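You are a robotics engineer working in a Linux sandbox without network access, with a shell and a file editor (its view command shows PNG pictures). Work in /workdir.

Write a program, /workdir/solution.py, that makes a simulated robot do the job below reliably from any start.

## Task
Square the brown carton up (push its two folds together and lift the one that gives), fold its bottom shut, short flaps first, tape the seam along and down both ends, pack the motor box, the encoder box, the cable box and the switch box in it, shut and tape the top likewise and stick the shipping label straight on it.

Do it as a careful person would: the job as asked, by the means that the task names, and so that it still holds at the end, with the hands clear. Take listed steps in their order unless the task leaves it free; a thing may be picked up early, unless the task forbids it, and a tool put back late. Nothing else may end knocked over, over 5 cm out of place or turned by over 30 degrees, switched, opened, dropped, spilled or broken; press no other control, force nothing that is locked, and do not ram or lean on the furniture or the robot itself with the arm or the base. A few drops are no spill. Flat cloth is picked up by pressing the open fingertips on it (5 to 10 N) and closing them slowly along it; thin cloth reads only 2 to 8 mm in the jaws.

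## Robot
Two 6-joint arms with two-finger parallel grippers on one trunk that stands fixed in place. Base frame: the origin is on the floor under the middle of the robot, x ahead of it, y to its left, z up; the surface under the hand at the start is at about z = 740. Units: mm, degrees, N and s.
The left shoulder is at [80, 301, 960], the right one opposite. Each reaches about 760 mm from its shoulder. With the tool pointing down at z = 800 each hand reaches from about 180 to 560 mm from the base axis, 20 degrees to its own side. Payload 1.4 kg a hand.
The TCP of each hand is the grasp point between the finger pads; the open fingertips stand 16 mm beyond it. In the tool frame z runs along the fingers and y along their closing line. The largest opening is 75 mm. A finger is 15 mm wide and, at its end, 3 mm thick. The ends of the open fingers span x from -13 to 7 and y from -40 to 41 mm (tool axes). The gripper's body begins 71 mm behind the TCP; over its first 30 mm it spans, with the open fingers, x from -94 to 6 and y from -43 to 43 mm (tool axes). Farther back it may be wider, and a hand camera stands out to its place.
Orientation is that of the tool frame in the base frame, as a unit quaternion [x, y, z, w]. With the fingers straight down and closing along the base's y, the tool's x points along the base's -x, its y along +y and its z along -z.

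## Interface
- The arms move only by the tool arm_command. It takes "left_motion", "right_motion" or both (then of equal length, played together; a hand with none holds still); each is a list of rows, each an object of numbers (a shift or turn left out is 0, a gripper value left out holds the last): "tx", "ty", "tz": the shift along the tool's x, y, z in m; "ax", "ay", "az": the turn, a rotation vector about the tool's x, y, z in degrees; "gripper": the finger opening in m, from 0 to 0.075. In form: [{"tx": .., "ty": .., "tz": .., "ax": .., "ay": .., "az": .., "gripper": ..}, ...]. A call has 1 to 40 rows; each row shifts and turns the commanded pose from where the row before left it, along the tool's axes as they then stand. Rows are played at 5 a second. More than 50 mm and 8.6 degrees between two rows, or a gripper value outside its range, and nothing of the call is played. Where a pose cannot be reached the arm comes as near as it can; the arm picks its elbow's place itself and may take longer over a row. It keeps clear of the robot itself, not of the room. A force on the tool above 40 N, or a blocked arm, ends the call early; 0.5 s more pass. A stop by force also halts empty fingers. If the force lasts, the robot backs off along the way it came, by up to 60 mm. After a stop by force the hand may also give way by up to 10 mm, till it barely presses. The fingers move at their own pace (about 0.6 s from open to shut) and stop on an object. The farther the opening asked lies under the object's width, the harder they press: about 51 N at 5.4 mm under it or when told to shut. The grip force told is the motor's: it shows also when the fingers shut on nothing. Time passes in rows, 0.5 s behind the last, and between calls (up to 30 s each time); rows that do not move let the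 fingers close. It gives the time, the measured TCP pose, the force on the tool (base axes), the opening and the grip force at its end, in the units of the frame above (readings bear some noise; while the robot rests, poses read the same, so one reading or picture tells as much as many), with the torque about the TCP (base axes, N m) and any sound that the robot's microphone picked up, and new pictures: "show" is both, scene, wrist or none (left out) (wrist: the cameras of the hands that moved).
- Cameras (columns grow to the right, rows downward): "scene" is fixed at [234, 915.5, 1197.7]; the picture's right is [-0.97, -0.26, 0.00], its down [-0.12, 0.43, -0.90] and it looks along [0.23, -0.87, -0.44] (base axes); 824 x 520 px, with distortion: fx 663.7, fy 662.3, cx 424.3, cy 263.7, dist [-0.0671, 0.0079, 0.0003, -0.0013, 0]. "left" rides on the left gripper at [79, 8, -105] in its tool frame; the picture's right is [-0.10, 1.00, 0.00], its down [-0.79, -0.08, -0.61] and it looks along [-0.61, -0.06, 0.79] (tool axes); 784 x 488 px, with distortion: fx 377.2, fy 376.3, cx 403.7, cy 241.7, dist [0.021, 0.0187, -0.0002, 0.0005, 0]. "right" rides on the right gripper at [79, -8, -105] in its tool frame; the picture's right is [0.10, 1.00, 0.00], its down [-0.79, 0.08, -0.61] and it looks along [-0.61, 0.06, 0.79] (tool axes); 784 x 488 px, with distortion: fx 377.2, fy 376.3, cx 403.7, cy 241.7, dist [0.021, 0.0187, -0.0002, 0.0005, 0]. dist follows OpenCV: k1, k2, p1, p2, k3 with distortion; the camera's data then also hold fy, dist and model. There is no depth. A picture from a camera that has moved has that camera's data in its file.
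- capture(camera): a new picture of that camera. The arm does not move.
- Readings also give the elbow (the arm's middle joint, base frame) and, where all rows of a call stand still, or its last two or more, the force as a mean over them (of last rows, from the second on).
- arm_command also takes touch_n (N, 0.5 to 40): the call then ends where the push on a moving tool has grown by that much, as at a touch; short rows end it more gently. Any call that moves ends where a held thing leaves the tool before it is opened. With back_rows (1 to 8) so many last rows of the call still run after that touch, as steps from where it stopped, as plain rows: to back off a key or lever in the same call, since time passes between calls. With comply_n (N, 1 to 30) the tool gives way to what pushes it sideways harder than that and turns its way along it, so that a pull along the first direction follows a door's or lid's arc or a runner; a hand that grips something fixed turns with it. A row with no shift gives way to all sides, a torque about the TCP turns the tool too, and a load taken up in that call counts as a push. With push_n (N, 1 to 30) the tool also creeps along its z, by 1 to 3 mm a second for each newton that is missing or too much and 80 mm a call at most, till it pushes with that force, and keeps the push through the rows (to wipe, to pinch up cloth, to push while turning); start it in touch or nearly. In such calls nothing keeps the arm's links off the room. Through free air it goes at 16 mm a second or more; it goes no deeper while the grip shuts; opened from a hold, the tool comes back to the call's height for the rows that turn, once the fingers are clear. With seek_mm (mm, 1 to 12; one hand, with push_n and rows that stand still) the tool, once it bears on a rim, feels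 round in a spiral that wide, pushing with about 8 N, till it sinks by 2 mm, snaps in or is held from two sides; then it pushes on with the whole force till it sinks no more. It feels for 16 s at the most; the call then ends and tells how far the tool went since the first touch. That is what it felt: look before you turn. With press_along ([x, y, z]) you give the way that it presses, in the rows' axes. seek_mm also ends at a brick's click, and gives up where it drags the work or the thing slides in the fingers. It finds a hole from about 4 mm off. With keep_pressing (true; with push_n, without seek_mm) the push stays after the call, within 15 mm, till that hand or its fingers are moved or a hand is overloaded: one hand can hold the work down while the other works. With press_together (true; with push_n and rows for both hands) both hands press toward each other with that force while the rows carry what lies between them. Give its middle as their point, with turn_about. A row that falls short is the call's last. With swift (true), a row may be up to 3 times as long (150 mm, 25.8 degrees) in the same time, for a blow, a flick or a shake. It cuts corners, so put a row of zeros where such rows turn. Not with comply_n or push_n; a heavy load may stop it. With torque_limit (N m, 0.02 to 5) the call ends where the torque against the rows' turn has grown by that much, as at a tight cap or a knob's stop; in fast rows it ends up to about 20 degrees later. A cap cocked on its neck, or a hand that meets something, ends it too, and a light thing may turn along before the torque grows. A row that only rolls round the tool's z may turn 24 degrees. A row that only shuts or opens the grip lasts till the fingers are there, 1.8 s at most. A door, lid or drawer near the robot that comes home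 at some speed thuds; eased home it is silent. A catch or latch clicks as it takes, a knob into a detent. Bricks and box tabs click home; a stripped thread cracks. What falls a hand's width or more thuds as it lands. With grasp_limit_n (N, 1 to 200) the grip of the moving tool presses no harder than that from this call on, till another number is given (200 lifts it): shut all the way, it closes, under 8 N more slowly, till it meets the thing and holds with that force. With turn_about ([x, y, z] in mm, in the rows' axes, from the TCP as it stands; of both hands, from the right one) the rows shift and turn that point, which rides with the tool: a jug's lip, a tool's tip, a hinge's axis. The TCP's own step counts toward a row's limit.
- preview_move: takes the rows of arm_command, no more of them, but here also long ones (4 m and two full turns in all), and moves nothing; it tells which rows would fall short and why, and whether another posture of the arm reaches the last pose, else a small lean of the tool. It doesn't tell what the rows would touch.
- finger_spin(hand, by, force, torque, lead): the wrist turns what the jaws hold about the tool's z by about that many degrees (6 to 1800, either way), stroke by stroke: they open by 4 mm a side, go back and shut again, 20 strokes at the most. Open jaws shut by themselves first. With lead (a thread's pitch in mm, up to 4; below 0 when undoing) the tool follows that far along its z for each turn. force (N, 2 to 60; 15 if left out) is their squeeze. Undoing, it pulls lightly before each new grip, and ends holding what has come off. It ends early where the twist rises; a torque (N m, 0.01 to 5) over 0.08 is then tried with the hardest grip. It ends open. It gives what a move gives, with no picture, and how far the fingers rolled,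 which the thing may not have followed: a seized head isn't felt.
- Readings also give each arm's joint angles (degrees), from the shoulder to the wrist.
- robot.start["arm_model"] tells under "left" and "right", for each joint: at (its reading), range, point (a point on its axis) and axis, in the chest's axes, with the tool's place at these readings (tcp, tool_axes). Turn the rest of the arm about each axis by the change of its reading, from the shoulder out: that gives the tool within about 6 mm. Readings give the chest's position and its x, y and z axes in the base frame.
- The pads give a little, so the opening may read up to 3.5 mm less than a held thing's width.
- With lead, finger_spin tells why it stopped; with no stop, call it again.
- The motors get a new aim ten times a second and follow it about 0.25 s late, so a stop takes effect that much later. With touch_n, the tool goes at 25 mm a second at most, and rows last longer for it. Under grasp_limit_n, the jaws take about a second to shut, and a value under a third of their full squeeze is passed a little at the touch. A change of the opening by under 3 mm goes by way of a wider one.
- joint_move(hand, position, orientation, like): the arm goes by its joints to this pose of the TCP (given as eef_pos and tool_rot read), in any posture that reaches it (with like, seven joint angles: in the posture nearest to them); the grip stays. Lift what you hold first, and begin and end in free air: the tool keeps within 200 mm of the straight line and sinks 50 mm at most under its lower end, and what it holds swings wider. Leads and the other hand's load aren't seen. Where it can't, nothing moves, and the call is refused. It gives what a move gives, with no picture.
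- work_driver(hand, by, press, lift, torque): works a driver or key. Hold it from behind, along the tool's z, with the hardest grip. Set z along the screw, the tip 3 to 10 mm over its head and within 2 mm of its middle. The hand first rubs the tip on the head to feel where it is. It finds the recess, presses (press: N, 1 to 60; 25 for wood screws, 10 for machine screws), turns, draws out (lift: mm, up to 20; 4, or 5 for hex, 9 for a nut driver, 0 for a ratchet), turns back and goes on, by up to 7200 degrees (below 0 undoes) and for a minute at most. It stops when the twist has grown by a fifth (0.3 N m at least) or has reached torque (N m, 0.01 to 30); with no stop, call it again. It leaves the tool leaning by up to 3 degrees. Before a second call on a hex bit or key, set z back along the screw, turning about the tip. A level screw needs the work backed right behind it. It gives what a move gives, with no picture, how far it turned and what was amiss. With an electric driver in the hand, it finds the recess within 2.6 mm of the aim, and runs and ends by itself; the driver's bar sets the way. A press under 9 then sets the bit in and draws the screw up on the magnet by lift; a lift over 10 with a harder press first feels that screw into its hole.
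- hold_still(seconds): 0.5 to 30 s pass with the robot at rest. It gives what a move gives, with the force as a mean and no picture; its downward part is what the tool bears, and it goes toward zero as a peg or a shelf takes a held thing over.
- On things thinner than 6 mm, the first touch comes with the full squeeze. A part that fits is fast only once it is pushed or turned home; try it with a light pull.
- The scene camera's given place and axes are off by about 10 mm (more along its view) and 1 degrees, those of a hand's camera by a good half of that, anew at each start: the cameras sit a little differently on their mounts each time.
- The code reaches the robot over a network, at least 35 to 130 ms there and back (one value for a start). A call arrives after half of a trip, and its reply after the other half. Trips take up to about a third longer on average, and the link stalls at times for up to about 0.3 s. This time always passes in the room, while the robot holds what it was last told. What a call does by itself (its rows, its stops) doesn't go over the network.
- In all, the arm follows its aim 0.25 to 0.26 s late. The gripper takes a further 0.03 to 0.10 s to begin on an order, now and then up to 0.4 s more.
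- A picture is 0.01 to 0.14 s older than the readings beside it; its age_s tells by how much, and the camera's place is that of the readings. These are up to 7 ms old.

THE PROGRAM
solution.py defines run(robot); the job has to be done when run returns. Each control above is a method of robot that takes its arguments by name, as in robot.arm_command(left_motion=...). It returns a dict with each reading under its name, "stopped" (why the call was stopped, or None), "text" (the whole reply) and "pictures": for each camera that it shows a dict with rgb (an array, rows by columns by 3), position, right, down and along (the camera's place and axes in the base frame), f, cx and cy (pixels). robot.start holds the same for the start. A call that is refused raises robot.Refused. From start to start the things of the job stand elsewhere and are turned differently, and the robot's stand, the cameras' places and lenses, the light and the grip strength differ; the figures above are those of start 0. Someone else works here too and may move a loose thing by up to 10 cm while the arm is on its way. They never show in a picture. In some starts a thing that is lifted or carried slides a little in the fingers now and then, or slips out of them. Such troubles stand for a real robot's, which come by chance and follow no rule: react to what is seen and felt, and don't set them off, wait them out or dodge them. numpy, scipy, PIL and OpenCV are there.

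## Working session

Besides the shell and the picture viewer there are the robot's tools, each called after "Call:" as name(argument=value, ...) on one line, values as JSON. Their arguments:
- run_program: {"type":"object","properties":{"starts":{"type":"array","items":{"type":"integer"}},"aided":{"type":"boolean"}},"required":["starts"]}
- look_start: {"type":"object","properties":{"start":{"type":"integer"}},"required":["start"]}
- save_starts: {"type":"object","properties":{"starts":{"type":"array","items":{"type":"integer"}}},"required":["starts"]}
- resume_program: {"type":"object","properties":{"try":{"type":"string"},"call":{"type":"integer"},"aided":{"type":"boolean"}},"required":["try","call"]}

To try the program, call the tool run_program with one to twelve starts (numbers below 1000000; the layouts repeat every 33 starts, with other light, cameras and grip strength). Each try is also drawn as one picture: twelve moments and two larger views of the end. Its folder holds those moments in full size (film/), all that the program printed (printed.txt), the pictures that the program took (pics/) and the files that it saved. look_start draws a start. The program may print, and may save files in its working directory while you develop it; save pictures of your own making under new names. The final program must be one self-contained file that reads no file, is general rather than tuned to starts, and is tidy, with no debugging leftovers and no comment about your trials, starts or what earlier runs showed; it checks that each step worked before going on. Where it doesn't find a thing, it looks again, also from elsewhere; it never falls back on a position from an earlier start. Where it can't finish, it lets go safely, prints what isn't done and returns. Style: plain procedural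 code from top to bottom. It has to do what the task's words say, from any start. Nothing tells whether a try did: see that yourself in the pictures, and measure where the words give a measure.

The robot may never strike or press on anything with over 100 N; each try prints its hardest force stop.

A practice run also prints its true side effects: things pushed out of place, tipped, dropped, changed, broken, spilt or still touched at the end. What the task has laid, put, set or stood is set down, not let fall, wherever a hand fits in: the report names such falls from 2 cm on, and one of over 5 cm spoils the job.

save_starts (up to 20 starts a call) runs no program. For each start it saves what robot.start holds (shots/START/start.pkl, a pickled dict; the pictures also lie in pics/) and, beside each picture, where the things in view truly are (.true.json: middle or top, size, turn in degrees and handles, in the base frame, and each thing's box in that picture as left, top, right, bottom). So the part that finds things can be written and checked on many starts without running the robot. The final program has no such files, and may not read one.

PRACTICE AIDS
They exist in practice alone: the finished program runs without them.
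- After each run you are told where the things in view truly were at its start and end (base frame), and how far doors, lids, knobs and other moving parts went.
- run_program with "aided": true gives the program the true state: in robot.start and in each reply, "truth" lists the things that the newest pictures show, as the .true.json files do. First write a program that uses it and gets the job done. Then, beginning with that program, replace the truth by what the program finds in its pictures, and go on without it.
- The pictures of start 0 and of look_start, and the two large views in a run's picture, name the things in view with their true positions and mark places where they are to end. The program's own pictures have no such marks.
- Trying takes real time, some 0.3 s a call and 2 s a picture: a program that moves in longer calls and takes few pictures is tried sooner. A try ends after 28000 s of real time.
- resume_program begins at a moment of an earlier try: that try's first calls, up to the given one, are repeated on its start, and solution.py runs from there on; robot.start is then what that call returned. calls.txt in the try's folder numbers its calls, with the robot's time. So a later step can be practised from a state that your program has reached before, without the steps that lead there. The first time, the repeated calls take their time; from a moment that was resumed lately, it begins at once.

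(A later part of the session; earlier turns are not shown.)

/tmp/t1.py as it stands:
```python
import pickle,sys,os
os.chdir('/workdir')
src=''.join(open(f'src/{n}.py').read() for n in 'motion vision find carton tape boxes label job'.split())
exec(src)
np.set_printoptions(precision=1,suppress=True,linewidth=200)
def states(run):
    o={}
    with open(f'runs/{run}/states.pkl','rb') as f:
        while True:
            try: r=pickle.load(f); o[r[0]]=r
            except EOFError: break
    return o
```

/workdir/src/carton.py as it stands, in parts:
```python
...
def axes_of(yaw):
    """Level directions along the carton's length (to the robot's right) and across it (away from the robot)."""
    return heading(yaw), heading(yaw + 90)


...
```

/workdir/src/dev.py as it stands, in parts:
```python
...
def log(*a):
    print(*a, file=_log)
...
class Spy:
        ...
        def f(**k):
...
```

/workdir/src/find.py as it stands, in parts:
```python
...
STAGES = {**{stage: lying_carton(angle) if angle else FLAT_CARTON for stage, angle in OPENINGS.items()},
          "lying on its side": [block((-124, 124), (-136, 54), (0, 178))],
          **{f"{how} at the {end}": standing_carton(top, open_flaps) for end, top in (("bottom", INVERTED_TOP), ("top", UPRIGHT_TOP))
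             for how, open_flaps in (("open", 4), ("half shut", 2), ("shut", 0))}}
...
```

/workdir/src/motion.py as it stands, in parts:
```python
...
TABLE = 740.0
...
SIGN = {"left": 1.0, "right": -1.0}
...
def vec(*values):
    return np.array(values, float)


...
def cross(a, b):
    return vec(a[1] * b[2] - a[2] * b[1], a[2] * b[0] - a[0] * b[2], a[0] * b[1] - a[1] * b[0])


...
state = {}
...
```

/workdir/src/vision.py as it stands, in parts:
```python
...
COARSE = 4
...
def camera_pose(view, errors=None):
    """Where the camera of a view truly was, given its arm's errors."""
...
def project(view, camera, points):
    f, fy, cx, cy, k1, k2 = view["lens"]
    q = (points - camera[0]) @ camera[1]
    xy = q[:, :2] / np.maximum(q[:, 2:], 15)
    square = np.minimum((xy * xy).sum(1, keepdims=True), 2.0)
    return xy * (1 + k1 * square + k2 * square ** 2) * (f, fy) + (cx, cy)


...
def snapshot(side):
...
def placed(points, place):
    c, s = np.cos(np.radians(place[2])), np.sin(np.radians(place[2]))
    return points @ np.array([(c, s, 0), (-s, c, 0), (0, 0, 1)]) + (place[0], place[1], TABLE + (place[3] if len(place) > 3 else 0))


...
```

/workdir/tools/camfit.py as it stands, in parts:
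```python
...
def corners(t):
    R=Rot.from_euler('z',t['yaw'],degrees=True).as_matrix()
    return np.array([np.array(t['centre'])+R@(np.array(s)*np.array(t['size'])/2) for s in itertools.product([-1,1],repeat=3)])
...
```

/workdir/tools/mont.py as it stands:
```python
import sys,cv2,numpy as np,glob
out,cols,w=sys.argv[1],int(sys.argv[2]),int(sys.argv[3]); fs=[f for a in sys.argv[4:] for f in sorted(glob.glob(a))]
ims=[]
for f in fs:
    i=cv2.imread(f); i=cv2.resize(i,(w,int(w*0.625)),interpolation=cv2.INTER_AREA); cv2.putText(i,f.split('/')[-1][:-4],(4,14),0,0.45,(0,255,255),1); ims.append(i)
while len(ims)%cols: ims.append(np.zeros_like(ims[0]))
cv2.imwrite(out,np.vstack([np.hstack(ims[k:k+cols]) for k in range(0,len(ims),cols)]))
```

```bash
cd /workdir && sed -n 104,110p src/vision.py; for r in runs/107_start{41,52,63,64} runs/104_start{38,40,42,44}; do echo $r; grep -h "ROLL" $r/log.txt | sed 's/ \+/ /g; s/ROLL//' | awk 'NR<=32{printf "%s |", $0} NR==16{print ""} END{print ""}'; done | cut -c1-700
cat > /tmp/tp.py <<'E'
exec(open('/tmp/t1.py').read())
import glob,re
def load(f):
    d=pickle.load(open(f,'rb')); state.clear(); state.update(d['state']); state['reading']=d['reading']
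    shot=dict(d['cam'],rgb=cv2.imread(f[:-3]+'png')[...,::-1])
    global picture
    picture=lambda c: shot
    v=snapshot(f.split('_')[-1][:-4]); v['rgb']=shot['rgb']; return v,d
def sets(run):
    L=open(run+'/log.txt').read().split('\n'); names=[]; step=-1
    for i,l in enumerate(L):
        if l.startswith('STEP'): step=int(l.split()[1]); names=[]
        elif l.startswith('snap') and 'findcarton' in l: names.append(l.split()[1])
        elif l.startswith('   CARTON'):
            m=re.match(r'   CARTON (.*) \[ *(\S+) +(\S+) *\] (\S+)',l)
            if 6<=step<=9: yield step,m.group(1),vec(float(m.group(2)),float(m.group(3)),TABLE),float(m.group(4)),names,L[i+1]
            names=[]
if __name__=='__main__':
    ims=[]
    for run in sys.argv[1:]:
        for step,st,m,yaw,names,tr in sets(run):
            print(run,step,st,m,yaw,names,tr[:70])
E
python3 /tmp/tp.py runs/107_start56 runs/107_start41
```

```text
    r, b, light = hues[..., 0] - grey[0], hues[..., 1] - grey[1], hues[..., 2] / grey[2]
    view.update(warmth=(r - b).astype(np.float16), light=np.log(light).astype(np.float16))
    for colour, test in COLOURS.items():
        view["masks"][colour] = (test(r, b, light) & ((rgb.max(2) > 26) | (colour == "dark"))).astype(np.uint8)
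    return view


runs/107_start41
  [-170 -62 0] s -169 z -65 v -2 |  [-136. -58.6 0. 9.5] s -123 z -62 v -7 |  [-123.1 -30. 0. 9.5 -0.5] s -121 z -37 v -5 |  [-123.1 -2.1 0. 9.5 -0.5] s -122 z -10 v -5 |  [-112.1 24. 4. ] s -111 z 24 v 1 |  [-117.5 12. 4. 0. 9. ] s -107 z 11 v -2 |  [-28 12 9 0 9] s -40 z 12 v 6 |  [95 12 38 0 9] s 86 z 11 v 1 |  [131.4 12. 42. 0. 9. ] s 121 z 11 v -1 |  [151.9 -11.9 44. ] s 153 z -8 v 2 |  [146.9 -17.4 47. -8. ] s 128 z -13 v -9 |  [146.9 -61.9 46. -8. ] s 128 z -54 v -8 |  [228 -22 19] s 232 z -22 v 3 |  [-170 -62 0] s -169 z -58 v -2 |  [-136. -65.5 0. 9.5] s -121 z -67 v -4 |  [-121.1 -30. 0. 9.5 -0.5] s -119 z -35 v -2 |
  [-121.1 -3.9 0. 9.5 -0.5] s -119 z -10 v -3 |  [-110.1 24. 4. ] s -109 z 23 v -0 |  [-115.5 12. 4. 0. 9. ] s -105 z 10 v -4 |  [-28 12 9 0 9] s -35 z 11 v 3 |  [95 12 38 0 9] s 87 z 10 v -3 |  [132.4 12. 42. 0. 9. ] s 121 z 10 v -4 |  [153.9 -13.4 44. ] s 155 z -10 v 2 |  [148.9 -18.6 47. -8. ] s 132 z -17 v -11 |  [148.9 -63.4 46. -8. ] s 132 z -58 v -11 |  [228 -22 19] s 230 z -22 v 2 |
runs/107_start52
  [-170 -62 0] s -167 z -66 v 0 |  [-136. -57.6 0. 9.5] s -121 z -58 v -8 |  [-121.2 -30. 0. 9.5 -0.5] s -120 z -37 v -5 |  [-121.2 -2.4 0. 9.5 -0.5] s -120 z -10 v -6 |  [-110.2 24. 4. ] s -110 z 24 v 2 |  [-114.1 12. 4. 0. 9. ] s -101 z 6 v -6 |  [-28 12 9 0 9] s -33 z 7 v -0 |  [95 12 38 0 9] s 88 z 7 v -1 |  [130.9 12. 42. 0. 9. ] s 137 z -10 v -5 |  [153.8 -33.4 44. ] s 154 z -30 v 2 |  [148.8 -38.9 47. -8. ] s 127 z -37 v -12 |  [148.8 -83.4 46. -8. ] s 128 z -76 v -13 |  [228 -22 19] s 231 z -25 v 2 |  [-170 -62 0] s -167 z -58 v -3 |  [-136. -66.4 0. 9.5] s -118 z -68 v -5 |  [-118. -30. 0. 9.5 -0.5] s -117 z -33 v -4 |
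  [-118. -6.1 0. 9.5 -0.5] s -116 z -10 v -3 |  [-107. 24. 4.] s -106 z 24 v -1 |  [-112.3 12. 4. 0. 9. ] s -100 z 5 v -7 |  [-28 12 9 0 9] s -35 z 7 v -1 |  [95 12 38 0 9] s 87 z 7 v -4 |  [135. 12. 42. 0. 9.] s 125 z 6 v -7 |  [157. -16.6 44. ] s 160 z -14 v 2 |  [152. -21.5 47. -8. ] s 131 z -20 v -14 |  [152. -66.6 46. -8. ] s 132 z -59 v -13 |  [228 -22 19] s 231 z -24 v -2 |
runs/107_start63
  [-170 -62 0] s -169 z -66 v -2 |  [-136. -57.9 0. 9.5] s -123 z -61 v -7 |  [-123. -30. 0. 9.5 -0.5] s -121 z -37 v -5 |  [-123. -2.1 0. 9.5 -0.5] s -121 z -12 v -5 |  [-112. 24. 4.] s -110 z 23 v 3 |  [-118.2 12. 4. 0. 9. ] s -104 z 10 v -3 |  [-28 12 9 0 9] s -40 z 11 v 5 |  [95 12 38 0 9] s 86 z 11 v 1 |  [130.6 12. 42. 0. 9. ] s 121 z 11 v -1 |  [152. -12. 44.] s 153 z -9 v 3 |  [147. -16.9 47. -8. ] s 127 z -12 v -10 |  [147. -62. 46. -8.] s 128 z -56 v -10 |  [228 -22 19] s 230 z -26 v 2 |  [-170 -62 0] s -168 z -58 v -4 |  [-136. -65.5 0. 9.5] s -122 z -65 v -6 |  [-122. -30. 0. 9.5 -0.5] s -121 z -36 v -5 |
  [-122. -3.3 0. 9.5 -0.5] s -121 z -9 v -4 |  [-111. 24. 4.] s -110 z 24 v 1 |  [-116.2 12. 4. 0. 9. ] s -104 z 5 v -6 |  [-28 12 9 0 9] s -32 z 7 v -1 |  [95 12 38 0 9] s 89 z 7 v -4 |  [128.6 12. 42. 0. 9. ] s 118 z 7 v -5 |  [153. -15.5 44. ] s 156 z -14 v 2 |  [148. -19.5 47. -8. ] s 129 z -18 v -11 |  [148. -65.5 46. -8. ] s 130 z -58 v -10 |  [228 -22 19] s 230 z -22 v 0 |
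runs/107_start64
  [-170 -62 0] s -169 z -66 v -2 |  [-136. -58.5 0. 9.5] s -122 z -61 v -8 |  [-121.7 -30. 0. 9.5 -0.5] s -119 z -40 v -6 |  [-121.7 1.3 0. 9.5 -0.5] s -120 z -9 v -7 |  [-110.7 24. 4. ] s -109 z 24 v 1 |  [-116.5 12. 4. 0. 9. ] s -103 z 7 v -7 |  [-28 12 9 0 9] s -35 z 6 v 0 |  [95 12 38 0 9] s 88 z 6 v -3 |  [130.3 12. 42. 0. 9. ] s 121 z 6 v -4 |  [153.3 -16.9 44. ] s 155 z -14 v 2 |  [148.3 -22.3 47. -8. ] s 128 z -17 v -11 |  [148.3 -66.9 46. -8. ] s 127 z -59 v -11 |  [228 -22 19] s 231 z -23 v 3 |  [-170 -62 0] s -169 z -59 v -2 |  [-136. -64.8 0. 9.5] s -118 z -68 v -6 |  [-117.7 -30. 0. 9.5 -0.5] s -117 z -36 v -4 |
  [-117.7 -3.4 0. 9.5 -0.5] s -117 z -10 v -4 |  [-106.7 24. 4. ] s -105 z 23 v 1 |  [-112.5 12. 4. 0. 9. ] s -101 z 9 v -5 |  [-28 12 9 0 9] s -38 z 9 v 2 |  [95 12 38 0 9] s 86 z 8 v -5 |  [136. 12. 42. 0. 9.] s 122 z 8 v -5 |  [157.3 -15.2 44. ] s 158 z -13 v 3 |  [152.3 -19.2 47. -8. ] s 134 z -16 v -12 |  [152.3 -65.2 46. -8. ] s 134 z -59 v -12 |  [228 -22 19] s 231 z -23 v -0 |
runs/104_start38
  [-170 -62 0] s -167 z -64 v -4 |  [-136. -59.9 0. 7. ] s -129 z -61 v -8 |  [-128.7 -30. 0. 7. -0.5] s -129 z -38 v -6 |  [-128.7 -1.2 0. 7. -0.5] s -129 z -9 v -6 |  [-117.7 24. 4. ] s -113 z 24 v -1 |  [-126.2 12. 4. 0. 8. ] s -110 z 9 v -4 |  [-10 12 10 0 8] s -18 z 11 v 1 |  [95 12 38 0 8] s 87 z 11 v -5 |  [124.7 12. 42. 0. 8. ] s 114 z 11 v -7 |  [151.3 -14. 50. ] s 155 z -12 v -1 |  [141.3 -18.2 50. -7. ] s 129 z -12 v -13 |  [141.3 -64. 46. -7. ] s 129 z -56 v -9 |  [230 -22 22] s 233 z -24 v -1 |  [-170 -62 0] s -169 z -59 v -1 |  [-136. -64.8 0. 7. ] s -125 z -67 v -6 |  [-125.4 -30. 0. 7. -0.5] s -125 z -34 v -3 |
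  [-125.4 -4.6 0. 7. -0.5] s -126 z -9 v -3 |  [-114.4 24. 4. ] s -111 z 25 v -0 |  [-121.5 12. 4. 0. 8. ] s -108 z 7 v -6 |  [-10 12 10 0 8] s -19 z 9 v 0 |  [95 12 38 0 8] s 85 z 9 v -4 |  [129.5 12. 42. 0. 8. ] s 117 z 9 v -6 |  [154.6 -14. 50. ] s 156 z -12 v 2 |  [144.6 -17.8 50. -7. ] s 133 z -12 v -11 |  [144.6 -64. 46. -7. ] s 133 z -56 v -4 |  [230 -22 22] s 232 z -23 v -1 |
runs/104_start40
  [-170 -62 0] s -166 z -61 v -2 |  [-136. -63.1 0. 7. ] s -130 z -63 v -6 |  [-130.3 -30. 0. 7. -0.5] s -129 z -36 v -7 |  [-130.3 -3.1 0. 7. -0.5] s -130 z -9 v -7 |  [-119.3 24. 4. ] s -115 z 26 v 0 |  [-127.8 12. 4. 0. 8. ] s -109 z 5 v -7 |  [-10 12 10 0 8] s -14 z 7 v -3 |  [95 12 38 0 8] s 88 z 9 v -5 |  [121.5 12. 42. 0. 8. ] s 110 z 9 v -6 |  [149.7 -14. 50. ] s 152 z -10 v 1 |  [139.7 -19.9 50. -7. ] s 125 z -12 v -11 |  [139.7 -64. 46. -7. ] s 126 z -53 v -6 |  [230 -22 22] s 234 z -21 v 1 |  [-170 -62 0] s -167 z -66 v -2 |  [-136. -58.2 0. 7. ] s -129 z -60 v -5 |  [-129.3 -30. 0. 7. -0.5] s -128 z -36 v -2 |
  [-129.3 -3.3 0. 7. -0.5] s -129 z -12 v -3 |  [-118.3 24. 4. ] s -116 z 24 v 1 |  [-125. 12. 4. 0. 8.] s -110 z 5 v -8 |  [-10 12 10 0 8] s -17 z 7 v 1 |  [95 12 38 0 8] s 86 z 9 v -2 |  [124.7 12. 42. 0. 8. ] s 115 z 9 v -3 |  [150.7 -14. 50. ] s 153 z -12 v 2 |  [140.7 -17.5 50. -7. ] s 125 z -13 v -12 |  [140.7 -64. 46. -7. ] s 125 z -56 v -6 |  [230 -22 22] s 234 z -23 v 4 |
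runs/104_start42
  [-170 -62 0] s -167 z -67 v 0 |  [-136. -57.2 0. 7. ] s -127 z -59 v -2 |  [-127.3 -30. 0. 7. -0.5] s -127 z -38 v -1 |  [-127.3 -1. 0. 7. -0.5] s -127 z -9 v -2 |  [-116.3 24. 4. ] s -113 z 24 v 2 |  [-123.3 12. 4. 0. 8. ] s -109 z 5 v -5 |  [-10 12 10 0 8] s -13 z 5 v 1 |  [95 12 38 0 8] s 93 z 5 v -3 |  [119.5 12. 42. 0. 8. ] s 118 z 4 v -3 |  [152.7 -14. 50. ] s 157 z -9 v 4 |  [142.7 -20.5 50. -7. ] s 124 z -13 v -14 |  [142.7 -64. 46. -7. ] s 125 z -53 v -8 |  [230 -22 22] s 234 z -21 v 4 |  [-170 -62 0] s -168 z -57 v 1 |  [-136. -66.6 0. 7. ] s -125 z -67 v -1 |  [-125.2 -30. 0. 7. -0.5] s -124 z -31 v 1 |
  [-125.2 -8.5 0. 7. -0.5] s -124 z -11 v 1 |  [-114.2 24. 4. ] s -111 z 25 v 3 |  [-121.6 12. 4. 0. 8. ] s -102 z 1 v -7 |  [-10 12 10 0 8] s -9 z 2 v -1 |  [95 12 38 0 8] s 90 z 1 v -5 |  [124.4 12. 42. 0. 8. ] s 117 z 2 v -4 |  [154.8 -14. 50. ] s 157 z -12 v 7 |  [144.8 -17.9 50. -7. ] s 105 z 5 v -15 |  [144.8 -64. 46. -7. ] s 68 z 0 v -28 |  [230 -22 22] s 234 z -21 v 5 |  [-170 -62 0] s -170 z -60 v -3 |  [-136. -64. 0. 7.] s -122 z -65 v -6 |  [-121.8 -30. 0. 7. -0.5] s -121 z -35 v -3 |  [-121.8 -4.4 0. 7. -0.5] s -121 z -9 v -3 |  [-110.8 24. 4. ] s -108 z 23 v 0 |  [-117.6 12. 4. 0. 8. ] s -101 z 4 v -11 |
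runs/104_start44
  [-170 -62 0] s -168 z -61 v -3 |  [-136. -62.6 0. 7. ] s -127 z -63 v -5 |  [-127.1 -30. 0. 7. -0.5] s -127 z -33 v -4 |  [-127.1 -5.8 0. 7. -0.5] s -126 z -11 v -5 |  [-116.1 24. 4. ] s -113 z 28 v 0 |  [-123. 12. 4. 0. 8.] s -108 z 6 v -9 |  [-10 12 10 0 8] s -15 z 7 v -2 |  [95 12 38 0 8] s 91 z 8 v -5 |  [121.8 12. 42. 0. 8. ] s 114 z 7 v -6 |  [152.9 -14. 50. ] s 155 z -8 v 3 |  [142.9 -21.6 50. -7. ] s 127 z -14 v -11 |  [142.9 -64. 46. -7. ] s 128 z -54 v -9 |  [230 -22 22] s 236 z -19 v 0 |  [-170 -62 0] s -167 z -55 v -0 |  [-136. -68.8 0. 7. ] s -122 z -66 v -4 |  [-122.1 -30. 0. 7. -0.5] s -123 z -30 v -1 |
  [-122.1 -9. 0. 7. -0.5] s -122 z -5 v -1 |  [-111.1 24. 4. ] s -107 z 26 v -0 |  [-119.3 12. 4. 0. 8. ] s -101 z 4 v -10 |  [-10 12 10 0 8] s -10 z 5 v -5 |  [-170 -62 0] s -170 z -61 v -4 |  [-136. -62.7 0. 7. ] s -122 z -67 v -7 |  [-122.4 -30. 0. 7. -0.5] s -122 z -35 v -4 |  [-122.4 -4.1 0. 7. -0.5] s -122 z -10 v -4 |  [-111.4 24. 4. ] s -109 z 21 v -2 |  [-118.1 12. 4. 0. 8. ] s -103 z 4 v -9 |  [-10 12 10 0 8] s -17 z 5 v -2 |  [95 12 38 0 8] s 89 z 5 v -5 |  [128.7 12. 42. 0. 8. ] s 120 z 5 v -6 |  [157.6 -14. 50. ] s 159 z -13 v -1 |  [147.6 -17.2 50. -7. ] s 131 z -13 v -15 |  [147.6 -64. 46. -7. ] s 131 z -58 v -11 |
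runs/107_start56 6 shut at the bottom [400.4  27.9 740. ] -87.3 ['s055_findcarton_left', 's056_findcarton_right']    TRUE c[315.0, 22.0, 876.0] yaw-88.0 tilt90 babo=90 frbo=90 lebo=92 
runs/107_start56 7 lying on its side [462.4  53.6 740. ] -75.1 ['s057_findcarton_left', 's058_findcarton_right']    TRUE c[500.0, 62.0, 792.0] yaw-75.0 tilt90 bato=1 frto=-0 lebo=90 l
runs/107_start56 8 lying on its side [396.5  24.9 740. ] -90.3 ['s059_findcarton_left', 's060_findcarton_right']    TRUE c[440.0, 23.0, 792.0] yaw-92.0 tilt90 babo=90 bato=1 frto=-0 l
runs/107_start56 8 open at the top [388.4  27.8 740. ] -89.0 ['s061_findcarton_left', 's062_findcarton_right']    TRUE c[355.0, 23.0, 742.0] yaw-90.0 tilt0 babo=90 bato=1 lebo=90 le
runs/107_start56 9 open at the top [433.2 -70.3 740. ] -87.1 ['s068_findcarton_left', 's069_findcarton_right']    TRUE c[399.0, -73.0, 742.0] yaw-87.0 tilt0 babo=90 bato=1 frbo=90 f
runs/107_start56 9 open at the top [401.7  25.5 740. ] -89.6 ['s070_findcarton_left', 's071_findcarton_right']    TRUE c[368.0, 24.0, 742.0] yaw-90.0 tilt0 babo=90 bato=1 lebo=90 le
runs/107_start56 9 open at the top [402.   25.5 740. ] -89.3 ['s075_findcarton_left', 's076_findcarton_right']    TRUE c[368.0, 23.0, 742.0] yaw-90.0 tilt0 babo=90 bato=1 lebo=90 le
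runs/107_start56 9 open at the top [443.4 -65.5 740. ] -88.0 ['s088_findcarton_left', 's089_findcarton_right']    TRUE c[409.0, -66.0, 742.0] yaw-87.0 tilt0 babo=90 bato=1 frbo=90 l
runs/107_start56 9 open at the top [402.7  27.3 740. ] -89.3 ['s090_findcarton_left', 's091_findcarton_right']    TRUE c[369.0, 24.0, 742.0] yaw-90.0 tilt0 babo=90 bato=1 lebo=90 le
runs/107_start56 9 open at the top [402.6  24.8 740. ] -89.5 ['s095_findcarton_left', 's096_findcarton_right']    TRUE c[369.0, 23.0, 742.0] yaw-90.0 tilt0 babo=90 bato=1 lebo=90 le
runs/107_start56 9 open at the top [445.5 -66.1 740. ] -87.8 ['s102_findcarton_left', 's103_findcarton_right']    TRUE c[411.0, -68.0, 742.0] yaw-87.0 tilt0 babo=90 bato=1 frbo=90 l
runs/107_start56 9 open at the top [400.1  26.5 740. ] -89.8 ['s104_findcarton_left', 's105_findcarton_right']    TRUE c[367.0, 25.0, 742.0] yaw-91.0 tilt0 babo=90 bato=1 lebo=90 le
runs/107_start41 6 shut at the bottom [399.5  26.7 740. ] -90.0 ['s059_findcarton_left', 's060_findcarton_right']    TRUE c[308.0, 25.0, 876.0] yaw-90.0 tilt90 babo=90 frbo=90 lebo=93 
runs/107_start41 7 lying on its side [396.8  20.9 740. ] -89.3 ['s061_findcarton_left', 's062_findcarton_right']    TRUE c[396.0, 23.0, 915.0] yaw-89.0 tilt180 bato=1 frbo=90 frto=0 l
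runs/107_start41 8 open at the top [398.1  20.7 740. ] -91.4 ['s063_findcarton_left', 's064_findcarton_right']    TRUE c[481.0, 21.0, 792.0] yaw-91.0 tilt90 bato=1 frto=0 lebo=90 le
```

```bash
cd /workdir && grep -n "warmth" src/*.py | cut -c1-120; python3 tools/mont.py /tmp/m.png 3 520 runs/107_start41/s0{59,61,63}_findcarton_left.png runs/107_start41/s0{60,62,64}_findcarton_right.png runs/107_start56/s0{57,58,61}_findcarton*.png
```

```text
src/vision.py:105:    view.update(warmth=(r - b).astype(np.float16), light=np.log(light).astype(np.float16))
```

View /tmp/m.png

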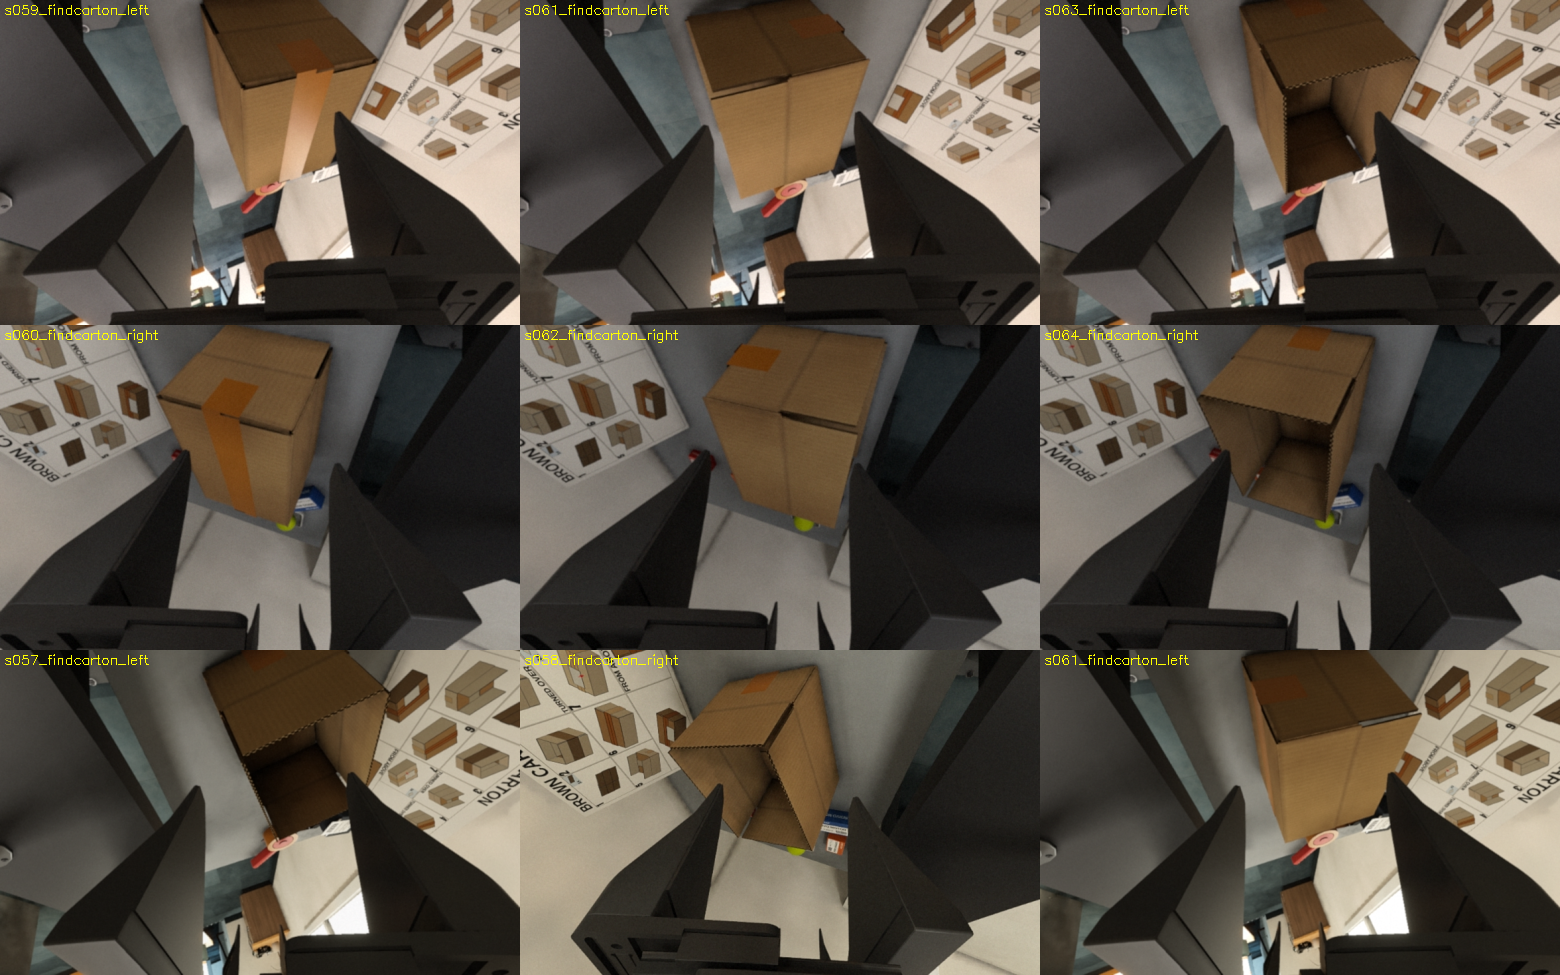

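```bash
cd /workdir && cat > /tmp/tp2.py <<'E'
exec(open('/tmp/tp.py').read().split("if __name__")[0])
def tape_leg_warmth(views, m, yaw, stage):
    (u, v), corners = axes_of(yaw), np.concatenate(STAGES[stage])
    centre = (corners.min(0) + corners.max(0)) / 2
    out = []
    for view in views:
        w = []
        for way in (Z, Y, -Z, -Y):
            pts = placed(centre - SIGN[view["side"]] * 124 * X + np.array([a * way + b * cross(X, way) for a in range(54, 79, 4) for b in range(-12, 13, 4)]), (*m[:2], yaw))
            px = project(view, camera_pose(view), pts).astype(np.float32)[None]
            free = cv2.remap(view["free"].astype(np.uint8), px / COARSE, None, cv2.INTER_NEAREST)[0] > 0
            x = cv2.remap(view["warmth"].astype(np.float32), px, None, cv2.INTER_NEAREST)[0][free]
            w.append(np.median(x) if len(x) > 8 else np.nan)
        out.append(np.array(w) - np.nanmedian(w))
    return np.array(out)
np.set_printoptions(precision=2)
for run in sys.argv[1:]:
    for step,st,m,yaw,names,tr in list(sets(run))[:4]:
        if not names: continue
        V=[load(f'{run}/{n}.pkl')[0] for n in names[:2]]
        o=tape_leg_warmth(V,m,yaw,st)
        print(run[5:],step,st[:8],*o, np.nanargmax(np.nanmean(o,0)))
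E
python3 /tmp/tp2.py runs/107_start{56,41,52,59,61,63,64,65,37} runs/104_start{38,40,46,48,51,53} 2>&1 | grep -v Warn
```

```text
107_start56 6 shut at  [ 0.53 -0.02 -0.    0.  ] [ 1.03  0.01 -0.01 -0.03] 0
107_start56 7 lying on [ 0.02 -0.02  0.4  -0.02] [ 0.01 -0.09  0.48 -0.01] 2
107_start56 8 lying on [ 0.02 -0.03  0.38 -0.02] [ 0.   -0.    0.68 -0.02] 2
107_start56 8 open at  [ 0.   -0.   -0.02  0.38] [-0.    0.   -0.03  1.02] 3
107_start41 6 shut at  [ 0.38 -0.06  0.01 -0.01] [ 1.03 -0.    0.   -0.01] 0
107_start41 7 lying on [-0.01  0.31 -0.03  0.01] [-0.    1.16 -0.01  0.  ] 1
107_start41 8 open at  [-0.   -0.03  0.37  0.  ] [ 0.   -0.    0.7  -0.02] 2
107_start52 6 shut at  [ 0.63 -0.01 -0.01  0.01] [ 1.05  0.   -0.   -0.03] 0
107_start52 7 lying on [-0.03  0.29 -0.06  0.03] [-0.    1.12 -0.01  0.  ] 1
107_start52 8 open at  [ 0.01 -0.01  0.35 -0.02] [ 0.02 -0.02  0.71 -0.03] 2
107_start59 6 shut at  [ 0.75 -0.    0.   -0.04] [ 1.11  0.   -0.   -0.07] 0
107_start59 7 lying on [-0.02  0.57 -0.04  0.02] [-0.02  1.2   0.02 -0.03] 1
107_start59 8 open at  [ 0.01 -0.01  0.48 -0.03] [-0.02  0.02  0.88 -0.05] 2
107_start61 6 shut at  [ 0.55 -0.01 -0.01  0.01] [ 1.01  0.   -0.   -0.03] 0
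107_start61 7 lying on [-0.03  0.3  -0.06  0.03] [-0.    1.1  -0.01  0.  ] 1
107_start61 8 open at  [ 0.   -0.02  0.39 -0.  ] [ 0.01 -0.01  0.66 -0.03] 2
107_start63 6 shut at  [ 0.64 -0.02  0.01 -0.01] [ 1.13  0.   -0.   -0.03] 0
107_start63 7 lying on [-0.02  0.31 -0.03  0.02] [-0.01  1.16  0.01 -0.01] 1
107_start63 8 open at  [ 0.   -0.    0.43 -0.  ] [-0.    0.    0.79 -0.02] 2
107_start64 6 shut at  [ 0.6 -0.   0.  -0. ] [ 0.88  0.   -0.   -0.02] 0
107_start64 7 lying on [-0.01  0.45 -0.05  0.01] [-0.01  0.98 -0.    0.  ] 1
107_start64 8 open at  [ 0.01 -0.01  0.43 -0.02] [ 0.01 -0.01  0.6  -0.03] 2
107_start65 6 shut at  [ 0.46 -0.01 -0.01  0.01] [ 1.07 -0.    0.   -0.02] 0
107_start65 7 lying on [-0.01  0.59 -0.07  0.01] [-0.01  1.15  0.   -0.  ] 1
107_start65 8 open at  [-0.    0.    0.43 -0.02] [ 0.   -0.    0.89 -0.01] 2
107_start37 6 shut at  [ 0.56 -0.01 -0.01  0.01] [ 1.   -0.    0.   -0.03] 0
107_start37 7 lying on [-0.01  0.67 -0.03  0.01] [-0.01  1.06 -0.02  0.01] 1
107_start37 8 open at  [-0.   -0.02  0.47  0.  ] [ 0.01 -0.01  0.72 -0.02] 2
104_start38 6 shut at  [ 0.5  -0.03  0.01 -0.01] [ 1.08  0.01 -0.01 -0.03] 0
104_start38 7 lying on [ 0.    0.29 -0.05 -0.  ] [ 0.    1.15 -0.01 -0.  ] 1
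104_start38 8 open at  [ 0.01 -0.02  0.46 -0.01] [ 0.01 -0.01  0.69 -0.03] 2
104_start40 6 shut at  [ 0.71  0.   -0.   -0.01] [ 1.   -0.01  0.01 -0.02] 0
104_start40 7 lying on [-0.02  0.5  -0.04  0.02] [-0.02  0.92  0.01 -0.01] 1
104_start40 8 open at  [ 0.01 -0.01  0.47 -0.03] [-0.    0.    0.79 -0.01] 2
104_start46 6 shut at  [ 0.59 -0.01  0.   -0.  ] [ 1.1  -0.    0.   -0.02] 0
104_start46 7 lying on [-0.01  0.35 -0.01  0.01] [-0.01  1.14 -0.01  0.01] 1
104_start46 8 open at  [ 0.01 -0.01  0.4  -0.01] [ 0.  -0.   0.7 -0. ] 2
104_start48 6 shut at  [ 0.59 -0.   -0.01  0.  ] [ 1.13 -0.01  0.01 -0.02] 0
104_start48 7 lying on [-0.02  0.51 -0.06  0.02] [-0.01  1.18 -0.    0.  ] 1
104_start48 8 open at  [ 0.01 -0.01  0.35 -0.01] [ 0.01 -0.01  0.84 -0.01] 2
104_start53 6 shut at  [ 0.48 -0.03  0.   -0.  ] [ 1.09  0.   -0.   -0.03] 0
104_start53 7 lying on [-0.02  0.42 -0.06  0.02] [ 0.    1.17 -0.   -0.01] 1
104_start53 8 open at  [ 0.01 -0.02  0.42 -0.01] [-0.    0.    0.84 -0.03] 2
```

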